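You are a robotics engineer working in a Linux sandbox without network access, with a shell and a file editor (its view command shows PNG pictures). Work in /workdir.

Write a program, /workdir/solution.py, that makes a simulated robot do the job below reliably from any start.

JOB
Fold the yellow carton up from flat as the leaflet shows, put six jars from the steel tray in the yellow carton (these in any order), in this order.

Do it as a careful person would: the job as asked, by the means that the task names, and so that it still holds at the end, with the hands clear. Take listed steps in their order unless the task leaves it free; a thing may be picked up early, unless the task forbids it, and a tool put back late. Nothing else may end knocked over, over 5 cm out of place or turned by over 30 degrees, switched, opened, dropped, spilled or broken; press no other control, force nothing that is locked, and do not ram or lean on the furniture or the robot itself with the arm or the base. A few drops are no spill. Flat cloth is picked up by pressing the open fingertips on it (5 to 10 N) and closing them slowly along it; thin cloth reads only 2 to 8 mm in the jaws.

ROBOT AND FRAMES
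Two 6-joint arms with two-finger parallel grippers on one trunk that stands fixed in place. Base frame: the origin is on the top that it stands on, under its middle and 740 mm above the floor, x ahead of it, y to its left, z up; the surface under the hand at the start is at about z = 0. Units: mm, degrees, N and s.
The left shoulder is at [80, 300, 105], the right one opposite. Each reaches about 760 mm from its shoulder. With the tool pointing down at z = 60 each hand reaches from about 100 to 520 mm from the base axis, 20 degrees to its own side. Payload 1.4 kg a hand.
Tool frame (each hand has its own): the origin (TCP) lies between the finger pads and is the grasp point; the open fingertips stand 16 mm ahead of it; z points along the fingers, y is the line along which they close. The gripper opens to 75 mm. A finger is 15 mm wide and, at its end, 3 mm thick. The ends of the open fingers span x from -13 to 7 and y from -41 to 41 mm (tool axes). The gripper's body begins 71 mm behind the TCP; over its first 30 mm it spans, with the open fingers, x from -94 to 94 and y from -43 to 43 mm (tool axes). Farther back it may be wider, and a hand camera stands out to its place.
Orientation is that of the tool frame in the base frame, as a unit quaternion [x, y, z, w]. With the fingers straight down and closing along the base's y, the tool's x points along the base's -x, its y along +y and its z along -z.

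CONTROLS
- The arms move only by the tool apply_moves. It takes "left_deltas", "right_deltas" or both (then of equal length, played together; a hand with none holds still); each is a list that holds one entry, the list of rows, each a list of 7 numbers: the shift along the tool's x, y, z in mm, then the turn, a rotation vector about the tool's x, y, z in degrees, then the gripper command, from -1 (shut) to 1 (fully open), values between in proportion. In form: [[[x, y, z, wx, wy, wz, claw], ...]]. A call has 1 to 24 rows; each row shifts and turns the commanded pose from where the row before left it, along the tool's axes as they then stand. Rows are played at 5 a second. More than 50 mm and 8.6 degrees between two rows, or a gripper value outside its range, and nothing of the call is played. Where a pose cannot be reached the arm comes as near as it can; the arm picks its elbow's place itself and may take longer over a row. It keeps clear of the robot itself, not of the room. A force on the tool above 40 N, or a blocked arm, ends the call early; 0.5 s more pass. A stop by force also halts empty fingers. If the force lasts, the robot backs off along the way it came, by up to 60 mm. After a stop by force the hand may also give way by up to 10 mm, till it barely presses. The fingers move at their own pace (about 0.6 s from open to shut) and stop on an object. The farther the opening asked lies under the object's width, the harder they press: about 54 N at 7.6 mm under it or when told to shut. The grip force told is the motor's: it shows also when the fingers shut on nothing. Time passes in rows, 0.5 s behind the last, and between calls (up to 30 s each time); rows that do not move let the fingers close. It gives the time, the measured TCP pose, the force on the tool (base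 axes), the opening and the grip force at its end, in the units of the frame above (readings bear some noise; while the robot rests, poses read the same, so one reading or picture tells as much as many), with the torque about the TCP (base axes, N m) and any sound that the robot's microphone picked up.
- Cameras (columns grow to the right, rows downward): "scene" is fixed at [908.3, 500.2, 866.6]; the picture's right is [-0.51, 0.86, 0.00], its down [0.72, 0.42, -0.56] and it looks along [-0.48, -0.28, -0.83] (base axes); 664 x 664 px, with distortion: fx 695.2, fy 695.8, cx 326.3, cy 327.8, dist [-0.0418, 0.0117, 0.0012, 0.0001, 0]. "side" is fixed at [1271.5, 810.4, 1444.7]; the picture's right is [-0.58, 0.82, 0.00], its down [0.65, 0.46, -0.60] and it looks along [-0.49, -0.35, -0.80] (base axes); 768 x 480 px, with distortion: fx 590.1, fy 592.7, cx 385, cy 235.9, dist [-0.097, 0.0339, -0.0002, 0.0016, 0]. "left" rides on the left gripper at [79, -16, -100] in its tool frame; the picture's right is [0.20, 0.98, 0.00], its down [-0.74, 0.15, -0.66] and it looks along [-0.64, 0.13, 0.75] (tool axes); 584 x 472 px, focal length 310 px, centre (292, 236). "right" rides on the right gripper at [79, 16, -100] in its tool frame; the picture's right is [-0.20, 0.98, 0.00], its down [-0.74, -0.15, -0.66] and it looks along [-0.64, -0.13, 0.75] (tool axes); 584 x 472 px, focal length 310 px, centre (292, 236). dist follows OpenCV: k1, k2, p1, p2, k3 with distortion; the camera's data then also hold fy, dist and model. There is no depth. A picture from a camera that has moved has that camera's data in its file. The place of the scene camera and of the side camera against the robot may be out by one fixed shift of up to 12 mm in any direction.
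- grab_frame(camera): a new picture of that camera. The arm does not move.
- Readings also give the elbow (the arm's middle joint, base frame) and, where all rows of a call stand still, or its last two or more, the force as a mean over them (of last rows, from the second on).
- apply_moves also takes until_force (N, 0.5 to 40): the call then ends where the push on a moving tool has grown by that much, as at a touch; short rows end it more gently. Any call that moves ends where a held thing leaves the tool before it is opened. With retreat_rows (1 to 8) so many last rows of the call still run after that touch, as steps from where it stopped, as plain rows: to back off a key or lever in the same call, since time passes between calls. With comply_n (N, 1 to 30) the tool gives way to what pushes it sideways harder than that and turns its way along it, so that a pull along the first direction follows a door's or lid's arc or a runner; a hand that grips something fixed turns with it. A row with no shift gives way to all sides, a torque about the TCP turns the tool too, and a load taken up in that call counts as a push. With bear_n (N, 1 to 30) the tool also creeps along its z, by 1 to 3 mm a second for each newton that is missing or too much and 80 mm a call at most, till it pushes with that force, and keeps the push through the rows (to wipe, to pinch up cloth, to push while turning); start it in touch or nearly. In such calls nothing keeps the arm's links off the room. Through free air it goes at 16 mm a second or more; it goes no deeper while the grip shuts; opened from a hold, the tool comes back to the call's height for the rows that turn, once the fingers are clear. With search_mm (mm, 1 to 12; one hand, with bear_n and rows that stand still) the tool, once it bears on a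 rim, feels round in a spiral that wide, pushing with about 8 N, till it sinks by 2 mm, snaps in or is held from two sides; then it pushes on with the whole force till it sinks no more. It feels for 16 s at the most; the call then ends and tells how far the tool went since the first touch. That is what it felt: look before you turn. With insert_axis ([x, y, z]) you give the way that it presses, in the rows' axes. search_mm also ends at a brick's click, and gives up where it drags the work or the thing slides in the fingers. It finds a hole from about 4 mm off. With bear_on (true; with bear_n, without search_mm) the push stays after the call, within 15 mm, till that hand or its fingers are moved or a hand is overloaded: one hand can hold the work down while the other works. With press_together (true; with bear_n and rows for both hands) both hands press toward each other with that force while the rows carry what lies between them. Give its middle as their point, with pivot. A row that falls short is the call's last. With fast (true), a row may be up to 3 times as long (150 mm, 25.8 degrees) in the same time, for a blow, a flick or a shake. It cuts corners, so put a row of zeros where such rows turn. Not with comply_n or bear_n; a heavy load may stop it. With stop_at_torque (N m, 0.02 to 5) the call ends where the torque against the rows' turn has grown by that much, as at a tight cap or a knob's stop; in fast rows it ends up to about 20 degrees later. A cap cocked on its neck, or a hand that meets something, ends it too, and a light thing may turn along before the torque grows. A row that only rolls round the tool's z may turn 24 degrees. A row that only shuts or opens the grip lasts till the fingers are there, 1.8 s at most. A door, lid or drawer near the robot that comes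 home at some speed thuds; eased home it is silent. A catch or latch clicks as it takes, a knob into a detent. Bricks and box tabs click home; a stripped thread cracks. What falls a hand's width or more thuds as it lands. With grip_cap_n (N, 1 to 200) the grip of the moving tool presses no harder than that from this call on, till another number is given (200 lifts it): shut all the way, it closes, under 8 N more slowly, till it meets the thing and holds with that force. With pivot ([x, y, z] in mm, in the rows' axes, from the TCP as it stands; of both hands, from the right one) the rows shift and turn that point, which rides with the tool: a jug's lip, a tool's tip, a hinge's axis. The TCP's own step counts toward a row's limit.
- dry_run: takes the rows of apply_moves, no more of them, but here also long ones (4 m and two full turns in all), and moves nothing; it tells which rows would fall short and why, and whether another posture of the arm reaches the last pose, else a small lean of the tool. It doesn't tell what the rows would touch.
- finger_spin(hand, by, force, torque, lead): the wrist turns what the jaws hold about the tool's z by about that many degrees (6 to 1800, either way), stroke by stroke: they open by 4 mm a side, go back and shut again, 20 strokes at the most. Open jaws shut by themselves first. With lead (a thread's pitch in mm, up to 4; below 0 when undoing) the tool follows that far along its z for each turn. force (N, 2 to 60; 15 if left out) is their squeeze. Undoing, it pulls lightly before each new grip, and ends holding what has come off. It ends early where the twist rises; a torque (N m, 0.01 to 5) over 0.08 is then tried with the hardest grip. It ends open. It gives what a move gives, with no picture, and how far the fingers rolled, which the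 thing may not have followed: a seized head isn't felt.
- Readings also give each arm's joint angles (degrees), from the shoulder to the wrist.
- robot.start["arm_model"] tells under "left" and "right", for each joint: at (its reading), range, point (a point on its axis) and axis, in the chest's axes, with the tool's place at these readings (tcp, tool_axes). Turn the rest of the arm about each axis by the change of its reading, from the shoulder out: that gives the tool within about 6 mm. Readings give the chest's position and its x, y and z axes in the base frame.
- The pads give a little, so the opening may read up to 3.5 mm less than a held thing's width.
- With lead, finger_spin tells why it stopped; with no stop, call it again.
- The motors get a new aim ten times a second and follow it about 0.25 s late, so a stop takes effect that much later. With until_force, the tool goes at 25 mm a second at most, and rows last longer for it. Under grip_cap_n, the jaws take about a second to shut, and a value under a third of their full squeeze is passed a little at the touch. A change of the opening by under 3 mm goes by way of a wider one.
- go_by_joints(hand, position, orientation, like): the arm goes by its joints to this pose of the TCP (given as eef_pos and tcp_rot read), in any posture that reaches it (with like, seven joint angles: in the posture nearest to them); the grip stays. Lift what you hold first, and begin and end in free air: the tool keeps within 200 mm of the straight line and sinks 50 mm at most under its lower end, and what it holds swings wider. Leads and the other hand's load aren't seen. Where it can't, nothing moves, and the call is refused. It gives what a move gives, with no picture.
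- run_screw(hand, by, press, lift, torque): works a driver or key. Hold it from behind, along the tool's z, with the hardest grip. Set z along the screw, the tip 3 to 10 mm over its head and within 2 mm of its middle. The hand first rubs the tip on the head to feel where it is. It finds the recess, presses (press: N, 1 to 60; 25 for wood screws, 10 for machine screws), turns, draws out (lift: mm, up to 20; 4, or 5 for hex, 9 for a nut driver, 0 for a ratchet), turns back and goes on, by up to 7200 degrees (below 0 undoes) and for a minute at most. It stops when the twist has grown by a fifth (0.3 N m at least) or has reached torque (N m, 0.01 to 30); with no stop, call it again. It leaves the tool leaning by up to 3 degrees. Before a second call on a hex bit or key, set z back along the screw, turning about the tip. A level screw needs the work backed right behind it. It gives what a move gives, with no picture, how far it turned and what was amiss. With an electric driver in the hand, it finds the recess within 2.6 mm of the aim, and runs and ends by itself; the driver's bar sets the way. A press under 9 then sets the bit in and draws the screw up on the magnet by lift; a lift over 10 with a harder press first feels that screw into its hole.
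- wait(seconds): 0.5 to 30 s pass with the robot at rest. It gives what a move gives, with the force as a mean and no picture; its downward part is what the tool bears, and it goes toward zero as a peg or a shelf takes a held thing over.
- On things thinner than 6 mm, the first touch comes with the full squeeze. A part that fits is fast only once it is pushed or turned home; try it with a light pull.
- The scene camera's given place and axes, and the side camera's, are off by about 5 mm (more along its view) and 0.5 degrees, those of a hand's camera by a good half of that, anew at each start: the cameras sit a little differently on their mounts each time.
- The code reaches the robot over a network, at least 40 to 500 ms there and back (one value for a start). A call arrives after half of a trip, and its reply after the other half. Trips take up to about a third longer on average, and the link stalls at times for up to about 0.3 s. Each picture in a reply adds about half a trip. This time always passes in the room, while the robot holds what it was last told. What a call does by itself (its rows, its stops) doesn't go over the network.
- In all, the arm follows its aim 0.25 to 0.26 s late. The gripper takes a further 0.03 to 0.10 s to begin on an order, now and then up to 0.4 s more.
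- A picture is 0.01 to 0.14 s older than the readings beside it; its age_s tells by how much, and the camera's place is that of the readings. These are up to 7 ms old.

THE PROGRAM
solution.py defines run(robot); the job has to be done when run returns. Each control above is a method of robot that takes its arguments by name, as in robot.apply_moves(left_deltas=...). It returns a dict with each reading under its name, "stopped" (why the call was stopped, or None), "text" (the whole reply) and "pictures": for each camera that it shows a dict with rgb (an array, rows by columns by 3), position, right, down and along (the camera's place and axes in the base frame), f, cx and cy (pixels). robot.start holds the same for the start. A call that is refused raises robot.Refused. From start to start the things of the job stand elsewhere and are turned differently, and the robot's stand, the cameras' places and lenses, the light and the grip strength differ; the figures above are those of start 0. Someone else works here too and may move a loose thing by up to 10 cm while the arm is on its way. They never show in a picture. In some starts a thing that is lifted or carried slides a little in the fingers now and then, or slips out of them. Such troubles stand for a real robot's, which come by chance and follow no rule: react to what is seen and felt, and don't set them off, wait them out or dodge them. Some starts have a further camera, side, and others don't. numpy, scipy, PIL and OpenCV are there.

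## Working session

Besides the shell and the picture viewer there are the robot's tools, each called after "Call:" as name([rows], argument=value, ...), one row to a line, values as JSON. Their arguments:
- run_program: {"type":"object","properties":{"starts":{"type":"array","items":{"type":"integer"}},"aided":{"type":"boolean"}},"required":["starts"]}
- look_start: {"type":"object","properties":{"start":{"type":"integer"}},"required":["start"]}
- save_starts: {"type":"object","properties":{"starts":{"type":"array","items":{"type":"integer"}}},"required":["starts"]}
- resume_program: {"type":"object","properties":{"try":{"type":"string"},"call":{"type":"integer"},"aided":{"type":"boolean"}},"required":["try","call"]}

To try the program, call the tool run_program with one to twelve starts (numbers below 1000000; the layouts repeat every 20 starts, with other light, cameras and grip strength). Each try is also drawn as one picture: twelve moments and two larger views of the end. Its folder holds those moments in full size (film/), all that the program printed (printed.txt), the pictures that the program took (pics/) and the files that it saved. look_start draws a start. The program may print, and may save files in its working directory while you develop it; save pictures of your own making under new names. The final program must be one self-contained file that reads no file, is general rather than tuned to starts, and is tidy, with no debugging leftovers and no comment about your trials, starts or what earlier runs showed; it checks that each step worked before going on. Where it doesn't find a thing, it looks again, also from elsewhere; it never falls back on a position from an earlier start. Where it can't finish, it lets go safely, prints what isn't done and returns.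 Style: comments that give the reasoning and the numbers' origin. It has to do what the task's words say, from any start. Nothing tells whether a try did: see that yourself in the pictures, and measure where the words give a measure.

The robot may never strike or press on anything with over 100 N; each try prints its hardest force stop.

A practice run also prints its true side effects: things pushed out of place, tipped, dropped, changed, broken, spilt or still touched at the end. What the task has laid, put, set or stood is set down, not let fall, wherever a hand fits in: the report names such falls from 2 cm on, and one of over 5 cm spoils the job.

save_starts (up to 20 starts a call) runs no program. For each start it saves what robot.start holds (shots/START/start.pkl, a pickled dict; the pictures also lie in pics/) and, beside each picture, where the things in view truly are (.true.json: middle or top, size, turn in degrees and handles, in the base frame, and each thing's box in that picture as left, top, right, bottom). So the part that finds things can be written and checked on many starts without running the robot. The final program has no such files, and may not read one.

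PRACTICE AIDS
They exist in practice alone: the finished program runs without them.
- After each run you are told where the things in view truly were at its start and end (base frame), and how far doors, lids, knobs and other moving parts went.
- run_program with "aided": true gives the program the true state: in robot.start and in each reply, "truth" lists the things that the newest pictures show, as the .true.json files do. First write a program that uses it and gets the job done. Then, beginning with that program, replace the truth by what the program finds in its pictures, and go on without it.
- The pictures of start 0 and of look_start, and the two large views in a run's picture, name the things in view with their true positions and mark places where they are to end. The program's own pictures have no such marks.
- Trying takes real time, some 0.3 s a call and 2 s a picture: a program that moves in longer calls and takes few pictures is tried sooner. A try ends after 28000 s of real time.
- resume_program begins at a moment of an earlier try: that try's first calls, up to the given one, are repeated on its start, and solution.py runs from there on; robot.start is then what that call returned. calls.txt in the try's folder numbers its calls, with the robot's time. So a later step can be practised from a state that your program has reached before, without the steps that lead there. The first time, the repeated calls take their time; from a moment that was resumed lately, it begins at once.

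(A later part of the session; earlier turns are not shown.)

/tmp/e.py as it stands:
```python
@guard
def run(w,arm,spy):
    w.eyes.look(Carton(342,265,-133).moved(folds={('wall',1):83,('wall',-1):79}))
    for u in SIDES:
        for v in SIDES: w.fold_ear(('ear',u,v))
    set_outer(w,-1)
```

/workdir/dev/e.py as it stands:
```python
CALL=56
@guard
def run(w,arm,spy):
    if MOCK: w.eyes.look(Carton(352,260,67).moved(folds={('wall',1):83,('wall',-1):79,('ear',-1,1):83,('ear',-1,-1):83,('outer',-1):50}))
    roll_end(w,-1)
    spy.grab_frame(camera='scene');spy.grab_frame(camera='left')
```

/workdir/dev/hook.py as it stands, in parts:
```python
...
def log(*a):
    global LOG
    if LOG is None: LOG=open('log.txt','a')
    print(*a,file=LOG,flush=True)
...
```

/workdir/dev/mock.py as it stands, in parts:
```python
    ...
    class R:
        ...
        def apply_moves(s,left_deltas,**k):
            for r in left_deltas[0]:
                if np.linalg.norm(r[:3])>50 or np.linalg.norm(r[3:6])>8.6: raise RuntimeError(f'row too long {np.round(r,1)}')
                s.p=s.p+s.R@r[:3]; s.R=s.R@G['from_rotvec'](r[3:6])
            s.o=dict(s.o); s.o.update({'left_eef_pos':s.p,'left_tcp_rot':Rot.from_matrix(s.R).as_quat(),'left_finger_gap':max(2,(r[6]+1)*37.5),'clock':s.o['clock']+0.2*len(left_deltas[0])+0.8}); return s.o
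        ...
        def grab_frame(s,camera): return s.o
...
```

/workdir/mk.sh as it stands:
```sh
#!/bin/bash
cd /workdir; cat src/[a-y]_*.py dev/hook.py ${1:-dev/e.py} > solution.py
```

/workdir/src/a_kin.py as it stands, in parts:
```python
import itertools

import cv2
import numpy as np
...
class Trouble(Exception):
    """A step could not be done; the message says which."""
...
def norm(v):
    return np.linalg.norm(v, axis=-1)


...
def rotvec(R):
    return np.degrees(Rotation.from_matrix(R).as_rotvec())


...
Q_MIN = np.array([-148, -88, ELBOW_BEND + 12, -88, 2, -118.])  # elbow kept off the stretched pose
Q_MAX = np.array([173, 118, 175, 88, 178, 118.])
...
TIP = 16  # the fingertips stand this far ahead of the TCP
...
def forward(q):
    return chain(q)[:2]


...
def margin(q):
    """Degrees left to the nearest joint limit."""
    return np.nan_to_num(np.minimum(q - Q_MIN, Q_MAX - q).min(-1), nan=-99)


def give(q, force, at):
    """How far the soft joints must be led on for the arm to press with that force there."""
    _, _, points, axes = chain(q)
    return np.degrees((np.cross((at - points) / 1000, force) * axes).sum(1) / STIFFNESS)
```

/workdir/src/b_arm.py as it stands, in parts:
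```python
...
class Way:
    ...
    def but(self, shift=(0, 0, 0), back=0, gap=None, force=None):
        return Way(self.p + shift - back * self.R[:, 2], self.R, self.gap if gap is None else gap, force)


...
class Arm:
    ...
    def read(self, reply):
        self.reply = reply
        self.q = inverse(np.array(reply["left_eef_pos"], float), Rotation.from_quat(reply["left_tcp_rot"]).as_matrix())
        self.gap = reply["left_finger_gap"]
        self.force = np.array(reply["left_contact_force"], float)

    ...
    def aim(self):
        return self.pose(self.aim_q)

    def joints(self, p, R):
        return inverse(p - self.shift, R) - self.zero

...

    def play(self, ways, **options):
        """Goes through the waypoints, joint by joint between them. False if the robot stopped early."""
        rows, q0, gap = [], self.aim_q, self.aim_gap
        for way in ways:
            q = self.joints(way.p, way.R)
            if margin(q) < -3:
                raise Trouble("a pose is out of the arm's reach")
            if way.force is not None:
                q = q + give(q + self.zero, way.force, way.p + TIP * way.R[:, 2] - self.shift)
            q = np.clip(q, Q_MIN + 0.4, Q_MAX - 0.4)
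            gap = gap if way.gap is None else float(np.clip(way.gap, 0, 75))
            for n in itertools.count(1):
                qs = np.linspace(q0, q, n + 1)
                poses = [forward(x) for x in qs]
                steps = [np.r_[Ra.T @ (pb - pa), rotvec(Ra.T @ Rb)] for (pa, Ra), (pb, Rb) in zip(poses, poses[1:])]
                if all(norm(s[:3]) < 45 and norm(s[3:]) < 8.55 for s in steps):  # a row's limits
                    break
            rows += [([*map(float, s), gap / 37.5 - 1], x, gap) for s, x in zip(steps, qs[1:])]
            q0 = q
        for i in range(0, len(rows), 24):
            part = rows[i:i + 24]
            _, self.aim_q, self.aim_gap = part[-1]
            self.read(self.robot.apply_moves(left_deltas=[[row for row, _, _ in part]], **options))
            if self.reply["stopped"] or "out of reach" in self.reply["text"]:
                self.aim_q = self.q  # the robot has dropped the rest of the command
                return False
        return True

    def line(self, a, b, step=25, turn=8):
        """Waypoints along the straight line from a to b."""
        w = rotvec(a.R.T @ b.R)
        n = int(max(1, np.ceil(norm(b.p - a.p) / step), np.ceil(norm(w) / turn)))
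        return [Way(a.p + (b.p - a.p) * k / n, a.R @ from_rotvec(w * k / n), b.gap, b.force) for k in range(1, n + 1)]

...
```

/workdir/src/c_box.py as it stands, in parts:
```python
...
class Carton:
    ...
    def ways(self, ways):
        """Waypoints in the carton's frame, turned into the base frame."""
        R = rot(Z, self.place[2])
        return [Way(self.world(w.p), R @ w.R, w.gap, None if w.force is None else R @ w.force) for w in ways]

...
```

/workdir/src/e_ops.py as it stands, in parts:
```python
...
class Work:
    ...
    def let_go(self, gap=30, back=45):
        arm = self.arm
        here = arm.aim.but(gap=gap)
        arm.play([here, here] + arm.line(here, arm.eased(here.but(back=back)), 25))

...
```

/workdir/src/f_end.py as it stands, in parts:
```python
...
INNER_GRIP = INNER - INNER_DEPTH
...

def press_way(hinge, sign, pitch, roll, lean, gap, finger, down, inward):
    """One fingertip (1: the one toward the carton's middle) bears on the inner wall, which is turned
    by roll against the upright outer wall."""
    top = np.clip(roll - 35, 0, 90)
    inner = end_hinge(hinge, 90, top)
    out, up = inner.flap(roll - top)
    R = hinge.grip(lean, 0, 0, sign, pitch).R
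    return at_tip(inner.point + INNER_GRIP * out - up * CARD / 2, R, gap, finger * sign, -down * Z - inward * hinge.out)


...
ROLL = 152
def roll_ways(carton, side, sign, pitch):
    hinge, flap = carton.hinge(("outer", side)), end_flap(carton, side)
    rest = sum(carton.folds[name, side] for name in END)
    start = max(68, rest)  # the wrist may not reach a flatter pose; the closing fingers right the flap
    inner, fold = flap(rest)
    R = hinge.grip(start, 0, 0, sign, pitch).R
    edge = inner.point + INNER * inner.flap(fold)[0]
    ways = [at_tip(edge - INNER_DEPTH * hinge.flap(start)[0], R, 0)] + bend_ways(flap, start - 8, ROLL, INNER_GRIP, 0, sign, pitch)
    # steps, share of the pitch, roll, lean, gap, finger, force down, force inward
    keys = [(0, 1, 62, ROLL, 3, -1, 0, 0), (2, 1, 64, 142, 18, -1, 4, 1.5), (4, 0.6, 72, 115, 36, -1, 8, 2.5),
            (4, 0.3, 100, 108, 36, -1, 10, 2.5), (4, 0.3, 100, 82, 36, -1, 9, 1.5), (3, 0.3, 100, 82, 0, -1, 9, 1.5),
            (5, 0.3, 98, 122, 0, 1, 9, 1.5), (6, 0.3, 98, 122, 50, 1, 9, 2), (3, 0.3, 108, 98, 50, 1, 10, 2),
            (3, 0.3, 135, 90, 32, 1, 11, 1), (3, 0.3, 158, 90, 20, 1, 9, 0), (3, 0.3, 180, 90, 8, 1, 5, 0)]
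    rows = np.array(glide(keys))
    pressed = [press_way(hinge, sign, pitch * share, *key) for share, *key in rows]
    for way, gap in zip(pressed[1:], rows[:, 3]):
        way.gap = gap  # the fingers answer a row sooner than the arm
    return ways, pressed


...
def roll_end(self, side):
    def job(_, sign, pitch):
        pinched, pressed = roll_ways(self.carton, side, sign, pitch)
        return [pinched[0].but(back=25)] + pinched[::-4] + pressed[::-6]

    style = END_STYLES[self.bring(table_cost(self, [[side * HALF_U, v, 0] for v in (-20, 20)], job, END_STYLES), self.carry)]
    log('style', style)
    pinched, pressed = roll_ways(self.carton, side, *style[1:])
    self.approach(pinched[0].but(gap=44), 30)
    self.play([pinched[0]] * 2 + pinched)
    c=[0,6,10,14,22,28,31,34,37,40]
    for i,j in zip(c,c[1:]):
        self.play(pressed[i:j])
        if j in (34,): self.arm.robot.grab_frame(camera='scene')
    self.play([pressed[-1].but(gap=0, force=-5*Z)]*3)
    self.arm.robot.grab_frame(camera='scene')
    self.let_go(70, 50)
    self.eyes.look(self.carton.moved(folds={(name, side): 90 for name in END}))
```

Call:
resume_program(try="runs/017_start8", call=56, aided=true)

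```text
start 8: the program ran to its end; ended at 192 s after 17 calls; force stops 0; side effects: carton right inner is still touched; picture: runs/020_start8/film.png
truly, at the start (base frame, mm): yellow carton middle [293.0, 197.0, 2.0], turned 179.0 degrees; jar middle [710.0, 294.0, 54.0], turned 161.0 degrees; yellow carton inside top [293.0, 193.0, 3.0], turned 179.0 degrees; jar middle [794.0, 275.0, 54.0], turned 178.0 degrees; jar middle [755.0, 104.0, 54.0], turned 153.0 degrees; jar middle [691.0, 208.0, 54.0], turned 170.0 degrees; jar middle [775.0, 189.0, 54.0], turned -174.0 degrees; jar middle [671.0, 123.0, 54.0], turned 175.0 degrees; yellow carton left front ear middle [464.0, 311.0, 2.0], turned to 0.0 degrees (shut 90.0, open 0.0); yellow carton front wall middle [295.0, 315.0, 2.0], turned to 0.0 degrees (shut 90.0, open 0.0); yellow carton left outer wall middle [450.0, 194.0, 2.0], turned to 0.0 degrees (shut 90.0, open 0.0); yellow carton left wall top middle [480.0, 194.0, 2.0], turned to 0.0 degrees (shut 90.0, open 0.0); leaflet middle [362.0, -116.0, 133.0], turned -178.0 degrees; yellow carton left inner wall middle [510.0, 193.0, 2.0], turned to 0.0 degrees (shut 90.0, open 0.0); yellow carton left back ear middle [460.0, 77.0, 2.0], turned to 0.0 degrees (shut 90.0, open 0.0); yellow carton back wall middle [291.0, 79.0, 2.0], turned to 0.0 degrees (shut 90.0, open 0.0)
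truly, at the end (base frame, mm): yellow carton middle [368.0, 288.0, 2.0], turned -114.0 degrees; jar middle [710.0, 294.0, 54.0], turned 161.0 degrees; yellow carton inside top [371.0, 286.0, 3.0], turned -114.0 degrees; jar middle [794.0, 275.0, 54.0], turned 178.0 degrees; jar middle [755.0, 104.0, 54.0], turned 153.0 degrees; jar middle [691.0, 208.0, 54.0], turned 170.0 degrees; jar middle [775.0, 189.0, 54.0], turned -174.0 degrees; jar middle [671.0, 123.0, 54.0], turned 175.0 degrees; yellow carton right wall top middle [306.0, 150.0, 53.0], turned to 62.2 degrees (shut 90.0, open 0.0); yellow carton right inner wall middle [316.0, 172.0, 69.0], turned to 19.1 degrees (shut 90.0, open 0.0); yellow carton right outer wall middle [310.0, 158.0, 26.0], turned to 65.3 degrees (shut 90.0, open 0.0); yellow carton right front ear middle [266.0, 190.0, 31.0], turned to 85.9 degrees (shut 90.0, open 0.0); yellow carton right back ear middle [364.0, 146.0, 32.0], turned to 85.0 degrees (shut 90.0, open 0.0); yellow carton front wall middle [282.0, 326.0, 28.0], turned to 83.9 degrees (shut 90.0, open 0.0); leaflet middle [362.0, -116.0, 133.0], turned -178.0 degrees; yellow carton back wall middle [455.0, 249.0, 28.0], turned to 81.9 degrees (shut 90.0, open 0.0)
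truly, parts that move: yellow carton left front ear turns from 90 (shut) to 0 (open) degrees: 0 at the start, -0.7 to 0 on the way, -0.7 at the end; yellow carton front wall turns from 90 (shut) to 0 (open) degrees: 0 at the start, 0 to 86 on the way, 83.9 at the end; yellow carton left outer wall turns from 90 (shut) to 0 (open) degrees: 0 at the start, 0 to 0.4 on the way, 0.4 at the end; yellow carton left wall top turns from 90 (shut) to 0 (open) degrees: 0 at the start, 0 to 0 on the way, 0 at the end; yellow carton left inner wall turns from 90 (shut) to 0 (open) degrees: 0 at the start, 0 to 0 on the way, 0 at the end; yellow carton left back ear turns from 90 (shut) to 0 (open) degrees: 0 at the start, 0 to 0 on the way, 0 at the end; yellow carton back wall turns from 90 (shut) to 0 (open) degrees: 0 at the start, 0 to 86.3 on the way, 81.9 at the end; yellow carton right front ear turns from 90 (shut) to 0 (open) degrees: 82.7 at the start, 82.7 to 103.1 on the way, 85.9 at the end
```

```bash
cd /workdir && ./L 250
```

```text
resume 56 0.12 166.8 167.5
 look: guess [360. 280. -46.] -> [352. 260. -293.] w+79 w-78 e-+83 e--80 o-49
style (0, 1, -10)
57 172s approach p [271 77 78] e [-2 -2 2] f [0 -1 2] g 44.2 | [352 260 -293] o-49 e-+83 e--80 w+79 w-78
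58 175s roll_end p [312 176 83] e [-2 -2 1] f [-6 -2 1] g 1.9 | [354 258 -293] i-35 t-24 o-91 e-+93 e--93 w+79 w-78
59 177s roll_end p [319 187 73] e [-3 -17 14] f [-4 -2 4] g 31.9 | [354 259 -293] i-34 t-41 o-93 e-+103 e--102 w+79 w-78
60 178s roll_end p [321 190 66] e [-2 -17 20] f [-1 -1 9] g 36.3 | [354 259 -293] i-35 t-57 o-92 e-+103 e--103 w+82 w-82
61 180s roll_end p [317 182 75] e [3 -5 15] f [-2 1 8] g 35.7 | [354 259 -293] i-35 t-61 o-92 e-+103 e--103 w+84 w-84
62 182s roll_end p [317 186 59] e [-1 -7 9] f [-1 -2 3] g 0.0 | [356 263 -293] i-30 t-82 o-91 e-+93 e--93 w+85 w-85
63 184s roll_end p [311 176 63] e [0 0 1] f [-1 1 1] g 41.8 | [355 262 -293] i-29 t-86 o-87 e-+89 e--89 w+85 w-85
64 185s roll_end p [306 162 70] e [3 0 17] f [5 1 15] g 49.7 | [355 262 -293] z4 t1 i-25 t-82 o-80 e-+88 e--88 w+85 w-85
65 186s roll_end p [301 151 70] e [2 -6 31] f [2 1 22] g 38.5 | [355 262 -293] z10 t4 i-22 t-88 o-76 e-+88 e--88 w+86 w-86
67 188s roll_end p [299 146 70] e [1 -5 34] f [0 1 22] g 25.0 | [355 262 -293] z3 t1 t-87 i-22 o-74 e-+88 e--88 w+86 w-86
68 189s roll_end p [298 143 71] e [-2 -4 31] f [-1 1 19] g 12.3 | [355 262 -293] t-89 i-20 o-75 e-+88 e--88 w+86 w-86
69 190s roll_end p [298 141 71] e [-2 -5 31] f [-2 0 18] g 0.0 | [357 265 -293] z4 t1 t-90 i-18 o-71 e-+88 e--88 w+86 w-86
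71 192s let_go p [295 144 90] e [-3 -2 0] f [-4 3 -3] g 69.9 | [368 287 -294] t-63 i-19 o-66 e-+86 e--85 w+84 w-82
 look: guess [352. 260. -293.] -> [368. 287. -294.] w+84 w-82 e-+86 e--85 o-66 t-63 i-19
real 100
```

```bash
cd /workdir && python3 - <<'E'
s=open('src/f_end.py').read()
a=s.index("    keys = [(0, 1, 62"); b=s.index("    rows = np.array(glide")
s=s[:a]+'''    keys = [(0, 1, 62, ROLL, 3, -1, 0, 0), (2, 1, 64, 142, 18, -1, 4, 1.5), (4, 0.6, 72, 115, 36, -1, 8, 2),
            (4, 0.3, 100, 108, 36, -1, 10, 2), (4, 0.3, 100, 82, 36, -1, 9, 1.5), (3, 0.3, 98, 82, 0, -1, 8, 1),
            (6, 0.3, 96, 128, 0, 1, 6, 1), (6, 0.3, 96, 128, 72, 1, 6, 1), (4, 0.3, 108, 94, 72, 1, 7, 1),
            (4, 0.3, 128, 90, 36, 1, 8, 1), (3, 0.3, 155, 90, 22, 1, 8, 0), (3, 0.3, 180, 90, 8, 1, 5, 0)]
'''+s[b:]
s=s.replace("c=[0,6,10,14,22,28,31,34,37,40]","c=[0,14,23,29,33,37,40,43]").replace("(34,)","(37,)")
open('src/f_end.py','w').write(s)
E
./mk.sh && python3 dev/mock.py 8
```

```text
8 24s  real 0
```

Call:
resume_program(try="runs/017_start8", call=56, aided=true)

```text
start 8: the program ran to its end; ended at 192 s after 15 calls; force stops 0; side effects: none; picture: runs/021_start8/film.png
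truly, at the start (base frame, mm): yellow carton middle [293.0, 197.0, 2.0], turned 179.0 degrees; jar middle [710.0, 294.0, 54.0], turned 161.0 degrees; yellow carton inside top [293.0, 193.0, 3.0], turned 179.0 degrees; jar middle [794.0, 275.0, 54.0], turned 178.0 degrees; jar middle [755.0, 104.0, 54.0], turned 153.0 degrees; jar middle [691.0, 208.0, 54.0], turned 170.0 degrees; jar middle [775.0, 189.0, 54.0], turned -174.0 degrees; jar middle [671.0, 123.0, 54.0], turned 175.0 degrees; yellow carton left front ear middle [464.0, 311.0, 2.0], turned to 0.0 degrees (shut 90.0, open 0.0); yellow carton front wall middle [295.0, 315.0, 2.0], turned to 0.0 degrees (shut 90.0, open 0.0); yellow carton left outer wall middle [450.0, 194.0, 2.0], turned to 0.0 degrees (shut 90.0, open 0.0); yellow carton left wall top middle [480.0, 194.0, 2.0], turned to 0.0 degrees (shut 90.0, open 0.0); leaflet middle [362.0, -116.0, 133.0], turned -178.0 degrees; yellow carton left inner wall middle [510.0, 193.0, 2.0], turned to 0.0 degrees (shut 90.0, open 0.0); yellow carton left back ear middle [460.0, 77.0, 2.0], turned to 0.0 degrees (shut 90.0, open 0.0); yellow carton back wall middle [291.0, 79.0, 2.0], turned to 0.0 degrees (shut 90.0, open 0.0)
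truly, at the end (base frame, mm): yellow carton middle [353.0, 263.0, 2.0], turned -113.0 degrees; jar middle [710.0, 294.0, 54.0], turned 161.0 degrees; yellow carton inside top [357.0, 262.0, 3.0], turned -113.0 degrees; jar middle [794.0, 275.0, 54.0], turned 178.0 degrees; jar middle [755.0, 104.0, 54.0], turned 153.0 degrees; jar middle [691.0, 208.0, 54.0], turned 170.0 degrees; jar middle [775.0, 189.0, 54.0], turned -174.0 degrees; jar middle [671.0, 123.0, 54.0], turned 175.0 degrees; yellow carton right inner wall middle [298.0, 133.0, 67.0], turned to 33.5 degrees (shut 90.0, open 0.0); yellow carton right wall top middle [290.0, 114.0, 47.0], turned to 53.2 degrees (shut 90.0, open 0.0); yellow carton right outer wall middle [296.0, 128.0, 23.0], turned to 52.2 degrees (shut 90.0, open 0.0); yellow carton right front ear middle [253.0, 162.0, 31.0], turned to 83.3 degrees (shut 90.0, open 0.0); yellow carton right back ear middle [351.0, 119.0, 33.0], turned to 81.7 degrees (shut 90.0, open 0.0); yellow carton front wall middle [266.0, 300.0, 28.0], turned to 83.7 degrees (shut 90.0, open 0.0); yellow carton back wall middle [441.0, 226.0, 28.0], turned to 81.6 degrees (shut 90.0, open 0.0); leaflet middle [362.0, -116.0, 133.0], turned -178.0 degrees
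truly, parts that move: yellow carton left front ear turns from 90 (shut) to 0 (open) degrees: 0 at the start, -0.7 to 0 on the way, -0.7 at the end; yellow carton front wall turns from 90 (shut) to 0 (open) degrees: 0 at the start, 0 to 86.1 on the way, 83.7 at the end; yellow carton left outer wall turns from 90 (shut) to 0 (open) degrees: 0 at the start, 0 to 0.4 on the way, 0.4 at the end; yellow carton left wall top turns from 90 (shut) to 0 (open) degrees: 0 at the start, 0 to 0 on the way, 0 at the end; yellow carton left inner wall turns from 90 (shut) to 0 (open) degrees: 0 at the start, 0 to 0 on the way, 0 at the end; yellow carton left back ear turns from 90 (shut) to 0 (open) degrees: 0 at the start, 0 to 0 on the way, 0 at the end; yellow carton back wall turns from 90 (shut) to 0 (open) degrees: 0 at the start, 0 to 86.1 on the way, 81.6 at the end; yellow carton right front ear turns from 90 (shut) to 0 (open) degrees: 82.7 at the start, 82.7 to 104.1 on the way, 83.3 at the end
```

```bash
cd /workdir && ./L 250
```

```text
resume 56 0.12 166.8 167.5
 look: guess [360. 280. -46.] -> [352. 260. -293.] w+79 w-78 e-+83 e--80 o-49
style (0, 1, -10)
57 172s approach p [270 77 78] e [-2 -2 2] f [-3 3 0] g 44.2 | [352 260 -293] o-49 e-+83 e--80 w+79 w-78
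58 175s roll_end p [313 177 83] e [-1 -1 1] f [-3 -3 2] g 1.9 | [354 258 -293] i-35 t-25 o-91 e-+94 e--93 w+79 w-78
59 179s roll_end p [317 182 75] e [3 -5 15] f [-2 1 7] g 35.8 | [355 259 -294] i-32 t-63 o-92 e-+104 e--104 w+84 w-84
60 181s roll_end p [316 183 64] e [-2 -6 10] f [-3 -1 3] g 0.1 | [356 264 -294] i-29 t-77 o-91 e-+93 e--93 w+84 w-84
61 183s roll_end p [305 161 79] e [-2 -1 3] f [2 2 2] g 60.2 | [355 261 -294] i-28 t-84 o-85 e-+89 e--89 w+85 w-85
62 184s roll_end p [299 145 63] e [2 2 5] f [0 1 2] g 72.4 | [355 261 -294] t-83 i-27 o-88 e-+89 e--90 w+85 w-85
63 186s roll_end p [302 153 53] e [1 -3 8] f [-1 0 3] g 45.1 | [352 256 -294] t-91 i-28 o-90 e-+92 e--92 w+86 w-86
65 187s roll_end p [300 151 50] e [2 0 12] f [5 -1 4] g 28.2 | [353 260 -293] t-97 i-42 o-89 e-+90 e--90 w+86 w-86 stopped in row 3 (left hand): the held thing left the tool; the commanded pose is now the 
66 188s roll_end p [300 149 49] e [1 2 9] f [5 -4 9] g 16.3 | [353 262 -293] t-96 i-64 o-89 e-+90 e--90 w+86 w-86
67 190s roll_end p [300 149 49] e [1 2 9] f [1 0 8] g 15.8 | [353 262 -293] t-94 i-67 o-89 e-+90 e--90 w+86 w-86
69 192s let_go p [299 148 87] e [1 1 -3] f [-3 2 -2] g 70.4 | [353 263 -293] i-34 t-53 o-52 e-+83 e--82 w+84 w-82
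 look: guess [352. 260. -293.] -> [353. 263. -293.] w+84 w-82 e-+83 e--82 o-52 t-53 i-34
real 120
```

```bash
cd /workdir && python3 - <<'E'
s=open('src/f_end.py').read()
s=s.replace("def press_way(hinge, sign, pitch, roll, lean, gap, finger, down, inward):","def press_way(hinge, sign, pitch, roll, lean, gap, finger, down, inward, slide):").replace("inner.point + INNER_GRIP * out - up","inner.point + (INNER_GRIP + slide) * out - up")
a=s.index("    keys = [(0, 1, 62"); b=s.index("    rows = np.array(glide")
s=s[:a]+'''    keys = [(0, 1, 62, ROLL, 3, -1, 0, 0, 0), (2, 1, 64, 142, 18, -1, 4, 1.5, 0), (4, 0.6, 72, 115, 36, -1, 8, 2, 0),
            (4, 0.3, 100, 108, 36, -1, 10, 2, 0), (4, 0.3, 100, 82, 36, -1, 9, 1.5, 0), (3, 0.3, 98, 82, 0, -1, 8, 1, 0),
            (6, 0.3, 96, 128, 0, 1, 6, 1, 0), (6, 0.3, 96, 128, 72, 1, 6, 1, 0), (4, 0.3, 108, 94, 72, 1, 7, 1, 0),
            (4, 0.3, 128, 90, 38, 1, 8, 1, 2), (3, 0.3, 150, 90, 28, 1, 8, 0, 10), (3, 0.3, 158, 90, 28, 1, 7, 0, 19),
            (3, 0.3, 180, 90, 8, 1, 1, 0, 19)]
'''+s[b:]
s=s.replace("c=[0,14,23,29,33,37,40,43]","c=[0,23,33,37,40,43,46]").replace("(37,)","(43,)").replace("force=-5*Z","force=-1*Z").replace("self.play(pressed[i:j])","self.play(pressed[i:j], insist=True)")
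open('src/f_end.py','w').write(s)
s=open('src/b_arm.py').read()
a=s.index("    def play(self"); b=s.index("    def line(self")
s=s[:a]+'''    def play(self, ways, insist=False, **options):
        """Goes through the waypoints, joint by joint between them. False if the robot stopped early.
        With insist it goes on where it only stopped because card slid in the jaws."""
        rows, q0, gap = [], self.aim_q, self.aim_gap
        for index, way in enumerate(ways):
            q = self.joints(way.p, way.R)
            if margin(q) < -3:
                raise Trouble("a pose is out of the arm's reach")
            if way.force is not None:
                q = q + give(q + self.zero, way.force, way.p + TIP * way.R[:, 2] - self.shift)
            q = np.clip(q, Q_MIN + 0.4, Q_MAX - 0.4)
            gap = gap if way.gap is None else float(np.clip(way.gap, 0, 75))
            for n in itertools.count(1):
                qs = np.linspace(q0, q, n + 1)
                poses = [forward(x) for x in qs]
                steps = [np.r_[Ra.T @ (pb - pa), rotvec(Ra.T @ Rb)] for (pa, Ra), (pb, Rb) in zip(poses, poses[1:])]
                if all(norm(s[:3]) < 45 and norm(s[3:]) < 8.55 for s in steps):  # a row's limits
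                    break
            rows += [([*map(float, s), gap / 37.5 - 1], x, gap, index) for s, x in zip(steps, qs[1:])]
            q0 = q
        for i in range(0, len(rows), 24):
            part = rows[i:i + 24]
            _, self.aim_q, self.aim_gap, _ = part[-1]
            self.read(self.robot.apply_moves(left_deltas=[[row[0] for row in part]], **options))
            text = self.reply["text"]
            if self.reply["stopped"] or "out of reach" in text:
                row = re.search(r"in row (\\d+)", text)
                _, _, self.aim_gap, index = part[min(int(row[1]), len(part)) - 1 if row else -1]
                self.aim_q = self.q  # the robot has dropped the rest of the command
                return insist and "left the tool" in text and self.play(ways[index:], True, **options)
        return True

'''+s[b:]
open('src/b_arm.py','w').write(s)
s=open('src/a_kin.py').read().replace("import itertools\n","import itertools\nimport re\n")
open('src/a_kin.py','w').write(s)
s=open('dev/hook.py').read().replace("l[:90]","l[:160]")
open('dev/hook.py','w').write(s)
E
./mk.sh && python3 dev/mock.py 8
```

```text
8 23s  real 0
```

Call:
resume_program(try="runs/017_start8", call=56, aided=true)

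```text
start 8: the program ran to its end; ended at 193 s after 15 calls; force stops 0; side effects: none; picture: runs/022_start8/film.png
truly, at the start (base frame, mm): yellow carton middle [293.0, 197.0, 2.0], turned 179.0 degrees; jar middle [710.0, 294.0, 54.0], turned 161.0 degrees; yellow carton inside top [293.0, 193.0, 3.0], turned 179.0 degrees; jar middle [794.0, 275.0, 54.0], turned 178.0 degrees; jar middle [755.0, 104.0, 54.0], turned 153.0 degrees; jar middle [691.0, 208.0, 54.0], turned 170.0 degrees; jar middle [775.0, 189.0, 54.0], turned -174.0 degrees; jar middle [671.0, 123.0, 54.0], turned 175.0 degrees; yellow carton left front ear middle [464.0, 311.0, 2.0], turned to 0.0 degrees (shut 90.0, open 0.0); yellow carton front wall middle [295.0, 315.0, 2.0], turned to 0.0 degrees (shut 90.0, open 0.0); yellow carton left outer wall middle [450.0, 194.0, 2.0], turned to 0.0 degrees (shut 90.0, open 0.0); yellow carton left wall top middle [480.0, 194.0, 2.0], turned to 0.0 degrees (shut 90.0, open 0.0); leaflet middle [362.0, -116.0, 133.0], turned -178.0 degrees; yellow carton left inner wall middle [510.0, 193.0, 2.0], turned to 0.0 degrees (shut 90.0, open 0.0); yellow carton left back ear middle [460.0, 77.0, 2.0], turned to 0.0 degrees (shut 90.0, open 0.0); yellow carton back wall middle [291.0, 79.0, 2.0], turned to 0.0 degrees (shut 90.0, open 0.0)
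truly, at the end (base frame, mm): yellow carton middle [355.0, 264.0, 2.0], turned -113.0 degrees; jar middle [710.0, 294.0, 54.0], turned 161.0 degrees; yellow carton inside top [359.0, 262.0, 3.0], turned -113.0 degrees; jar middle [794.0, 275.0, 54.0], turned 178.0 degrees; jar middle [755.0, 104.0, 54.0], turned 153.0 degrees; jar middle [691.0, 208.0, 54.0], turned 170.0 degrees; jar middle [775.0, 189.0, 54.0], turned -174.0 degrees; jar middle [671.0, 123.0, 54.0], turned 175.0 degrees; yellow carton right wall top middle [305.0, 147.0, 56.0], turned to 69.7 degrees (shut 90.0, open 0.0); yellow carton right inner wall middle [306.0, 150.0, 31.0], turned to 108.6 degrees (shut 90.0, open 0.0); yellow carton right outer wall middle [303.0, 144.0, 28.0], turned to 89.8 degrees (shut 90.0, open 0.0); yellow carton right front ear middle [257.0, 167.0, 30.0], turned to 89.7 degrees (shut 90.0, open 0.0); yellow carton right back ear middle [353.0, 126.0, 30.0], turned to 89.7 degrees (shut 90.0, open 0.0); yellow carton front wall middle [270.0, 301.0, 28.0], turned to 85.2 degrees (shut 90.0, open 0.0); yellow carton back wall middle [442.0, 226.0, 28.0], turned to 84.8 degrees (shut 90.0, open 0.0); leaflet middle [362.0, -116.0, 133.0], turned -178.0 degrees
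truly, parts that move: yellow carton left front ear turns from 90 (shut) to 0 (open) degrees: 0 at the start, -0.7 to 0 on the way, -0.7 at the end; yellow carton front wall turns from 90 (shut) to 0 (open) degrees: 0 at the start, 0 to 86 on the way, 85.2 at the end; yellow carton left outer wall turns from 90 (shut) to 0 (open) degrees: 0 at the start, 0 to 0.4 on the way, 0.4 at the end; yellow carton left wall top turns from 90 (shut) to 0 (open) degrees: 0 at the start, 0 to 0 on the way, 0 at the end; yellow carton left inner wall turns from 90 (shut) to 0 (open) degrees: 0 at the start, 0 to 0 on the way, 0 at the end; yellow carton left back ear turns from 90 (shut) to 0 (open) degrees: 0 at the start, 0 to 0 on the way, 0 at the end; yellow carton back wall turns from 90 (shut) to 0 (open) degrees: 0 at the start, 0 to 86 on the way, 84.8 at the end; yellow carton right front ear turns from 90 (shut) to 0 (open) degrees: 82.7 at the start, 82.7 to 93.2 on the way, 89.7 at the end
```

```bash
cd /workdir && ./L 320
```

```text
resume 56 0.12 166.8 167.5
 look: guess [360. 280. -46.] -> [352. 260. -293.] w+79 w-78 e-+83 e--80 o-49
style (0, 1, -10)
57 172s approach p [270 77 79] e [-2 -3 2] f [0 0 2] g 44.2 | [352 260 -293] o-49 e-+83 e--80 w+79 w-78
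58 175s roll_end p [313 177 83] e [-1 -1 1] f [-2 -2 1] g 1.9 | [353 257 -294] i-36 t-24 o-91 e-+93 e--93 w+79 w-78
59 181s roll_end p [316 182 64] e [-2 -7 9] f [-3 -2 2] g 0.0 | [354 259 -293] i-31 t-74 o-91 e-+92 e--93 w+84 w-84
60 183s roll_end p [300 144 64] e [3 1 6] f [-1 2 3] g 72.5 | [355 262 -294] t-80 i-30 o-86 e-+89 e--89 w+84 w-84
61 185s roll_end p [302 154 50] e [1 -2 6] f [-4 3 3] g 46.0 | [352 257 -294] i-31 t-90 o-89 e-+91 e--91 w+85 w-85
62 186s roll_end p [301 152 41] e [1 -2 11] f [1 -1 5] g 31.8 | [352 258 -293] i-45 t-98 o-88 e-+90 e--90 w+86 w-86
63 187s roll_end p [300 151 39] e [0 -2 18] f [-6 4 0] g 30.6 | [351 258 -293] i-50 o-88 t-97 e-+90 e--90 w+86 w-86 stopped in row 3 (left hand): the held thing left the tool; the commanded pose is now the measured one
64 188s roll_end p [301 150 30] e [1 -3 9] f [0 -1 6] g 28.3 | [351 258 -293] i-57 o-89 t-98 e-+90 e--90 w+86 w-86
66 190s roll_end p [301 150 30] e [0 5 3] f [-2 0 2] g 17.1 | [354 264 -293] i-90 o-89 t-78 e-+90 e--90 w+85 w-85
67 191s roll_end p [301 148 30] e [-1 4 3] f [0 1 2] g 8.3 | [356 266 -294] z5 t1 o-90 i-110 t-70 e-+90 e--90 w+85 w-85
69 193s let_go p [299 147 73] e [0 2 -4] f [-3 3 -2] g 70.3 | [355 264 -293] t-70 i-109 o-90 e-+90 e--90 w+85 w-85
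 look: guess [352. 260. -293.] -> [355. 264. -293.] w+85 w-85 e-+90 e--90 o-90 t-70 i-109
real 127
```

```bash
cd /workdir && cat > dev/e.py <<'E'
CALL=67
@guard
def run(w,arm,spy):
    here=arm.aim.but(gap=0)
    arm.play([here]*3, insist=True, grip_cap_n=9); log(arm.reply['text'], arm.reply.keys())
    for f in (6,12,18):
        arm.play([here.but(force=-f*Z)]*2, insist=True)
    arm.play([here.but(gap=70)]*2, grip_cap_n=200)
    w.let_go(70,50)
    spy.grab_frame(camera='scene');spy.grab_frame(camera='left')
E
./mk.sh
```

```text
(no output)
```

Call:
resume_program(try="runs/022_start8", call=67, aided=true)

```text
start 8: the program ran to its end; ended at 199 s after 8 calls; force stops 0; side effects: none; picture: runs/023_start8/film.png
truly, at the start (base frame, mm): yellow carton middle [293.0, 197.0, 2.0], turned 179.0 degrees; jar middle [710.0, 294.0, 54.0], turned 161.0 degrees; yellow carton inside top [293.0, 193.0, 3.0], turned 179.0 degrees; jar middle [794.0, 275.0, 54.0], turned 178.0 degrees; jar middle [755.0, 104.0, 54.0], turned 153.0 degrees; jar middle [691.0, 208.0, 54.0], turned 170.0 degrees; jar middle [775.0, 189.0, 54.0], turned -174.0 degrees; jar middle [671.0, 123.0, 54.0], turned 175.0 degrees; yellow carton left front ear middle [464.0, 311.0, 2.0], turned to 0.0 degrees (shut 90.0, open 0.0); yellow carton front wall middle [295.0, 315.0, 2.0], turned to 0.0 degrees (shut 90.0, open 0.0); yellow carton left outer wall middle [450.0, 194.0, 2.0], turned to 0.0 degrees (shut 90.0, open 0.0); yellow carton left wall top middle [480.0, 194.0, 2.0], turned to 0.0 degrees (shut 90.0, open 0.0); leaflet middle [362.0, -116.0, 133.0], turned -178.0 degrees; yellow carton left inner wall middle [510.0, 193.0, 2.0], turned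 to 0.0 degrees (shut 90.0, open 0.0); yellow carton left back ear middle [460.0, 77.0, 2.0], turned to 0.0 degrees (shut 90.0, open 0.0); yellow carton back wall middle [291.0, 79.0, 2.0], turned to 0.0 degrees (shut 90.0, open 0.0)
truly, at the end (base frame, mm): yellow carton middle [356.0, 260.0, 2.0], turned -113.0 degrees; jar middle [710.0, 294.0, 54.0], turned 161.0 degrees; yellow carton inside top [359.0, 258.0, 3.0], turned -113.0 degrees; jar middle [794.0, 275.0, 54.0], turned 178.0 degrees; jar middle [755.0, 104.0, 54.0], turned 153.0 degrees; jar middle [691.0, 208.0, 54.0], turned 170.0 degrees; jar middle [775.0, 189.0, 54.0], turned -174.0 degrees; jar middle [671.0, 123.0, 54.0], turned 175.0 degrees; yellow carton right wall top middle [305.0, 143.0, 55.0], turned to 80.1 degrees (shut 90.0, open 0.0); yellow carton right inner wall middle [307.0, 146.0, 30.0], turned to 99.0 degrees (shut 90.0, open 0.0); yellow carton right outer wall middle [304.0, 140.0, 28.0], turned to 89.5 degrees (shut 90.0, open 0.0); yellow carton right front ear middle [258.0, 163.0, 30.0], turned to 89.7 degrees (shut 90.0, open 0.0); yellow carton right back ear middle [353.0, 122.0, 30.0], turned to 89.7 degrees (shut 90.0, open 0.0); yellow carton front wall middle [270.0, 297.0, 28.0], turned to 85.5 degrees (shut 90.0, open 0.0); yellow carton back wall middle [442.0, 223.0, 28.0], turned to 85.1 degrees (shut 90.0, open 0.0); leaflet middle [362.0, -116.0, 133.0], turned -178.0 degrees
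truly, parts that move: yellow carton left front ear turns from 90 (shut) to 0 (open) degrees: 0 at the start, -0.7 to 0 on the way, -0.7 at the end; yellow carton front wall turns from 90 (shut) to 0 (open) degrees: 0 at the start, 0 to 86 on the way, 85.5 at the end; yellow carton left outer wall turns from 90 (shut) to 0 (open) degrees: 0 at the start, 0 to 0.4 on the way, 0.4 at the end; yellow carton left wall top turns from 90 (shut) to 0 (open) degrees: 0 at the start, 0 to 0 on the way, 0 at the end; yellow carton left inner wall turns from 90 (shut) to 0 (open) degrees: 0 at the start, 0 to 0 on the way, 0 at the end; yellow carton left back ear turns from 90 (shut) to 0 (open) degrees: 0 at the start, 0 to 0 on the way, 0 at the end; yellow carton back wall turns from 90 (shut) to 0 (open) degrees: 0 at the start, 0 to 86 on the way, 85.1 at the end; yellow carton right front ear turns from 90 (shut) to 0 (open) degrees: 82.7 at the start, 82.7 to 93.2 on the way, 89.7 at the end
```

```bash
cd /workdir && ./L 420
```

```text
resume 66 1.24 189.5 191.8
 look: guess [352. 260. -293.] -> [357. 261. -293.] w+86 w-85 e-+90 e--90 o-90 t-71 i-109
68 193s run p [302 143 38] e [0 -2 11] f [1 0 0] g 9.1 | [358 259 -293] z4 t1 i-109 o-90 t-71 e-+90 e--90 w+86 w-85
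clock: 193.0
left_eef_pos: [303.8, 148.5, 37.8]
left_tcp_rot: [0.224, 0.975, -0.003, 0.003]
left_contact_force: [1.1, -0.2, 0.2]
left_mean force: [0.99, -0.27, -0.69]
left_torque: [-0.05, 0.01, 0.0]
left_finger_gap: 9.1
left_grasp_force: 12.0
left_joint angles: [31, 15.5, 0, 107, 57.1, 89.8, 5.1]
left_elbow: [136.7, 251.3, 356.0]
right_eef_pos: [397.6, -296.9, 126.4]
right_tcp_rot: [0.001, 1, 0.002, -0.015]
right_contact_force: [0.6, -0.1, 0.3]
right_mean force: [0.08, 0.39, -0.02]
right_torque: [0.01, -0.03, 0.0]
right_finger_gap: 74.9
right_grasp_force: 0.1
right_joint angles: [0.3, 26.5, 0, 71.8, 83.4, 89.8, 0.5]
right_elbow: [198, -298.9, 341.0]
left joints allow a turn about the tool's z of: [130, -120.0]
chest position: [0.1, 0.2, 105.0]
chest axes: [[1, 0, 0.0], [0, 1, 0.0], [0, 0, 1.0]] dict_keys(['stopped', 'text', 'clock', 'left_eef_pos', 'left_tcp_rot', 'left_contact_force', 'left_mean force', 'left_torque', 'left_finger_gap', 'left_grasp_force', 'left_joint angles', 'left_elbow', 'right_eef_pos', 'right_tcp_rot', 'right_contact_force', 'right_mean force', 'right_torque', 'right_finger_gap', 'right_grasp_force', 'right_joint angles',
69 194s run p [300 144 34] e [2 -4 17] f [1 0 2] g 9.1 | [356 260 -293] i-108 o-90 t-72 e-+90 e--90 w+86 w-85
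70 195s run p [300 143 34] e [6 -7 25] f [-2 1 7] g 9.1 | [356 260 -293] i-107 o-90 t-73 e-+90 e--90 w+86 w-85
71 196s run p [300 144 33] e [11 -10 32] f [-2 1 13] g 9.2 | [356 260 -293] i-100 o-90 t-80 e-+90 e--90 w+86 w-85 heard: click, click
72 197s run p [300 143 37] e [-1 -2 10] f [0 0 -3] g 69.9 | [356 260 -293] i-99 o-90 t-80 e-+90 e--90 w+86 w-85
73 198s let_go p [299 144 88] e [-1 -1 11] f [-4 4 -3] g 69.9 | [356 260 -293] t-80 i-99 o-90 e-+90 e--90 w+86 w-85
real 189
```

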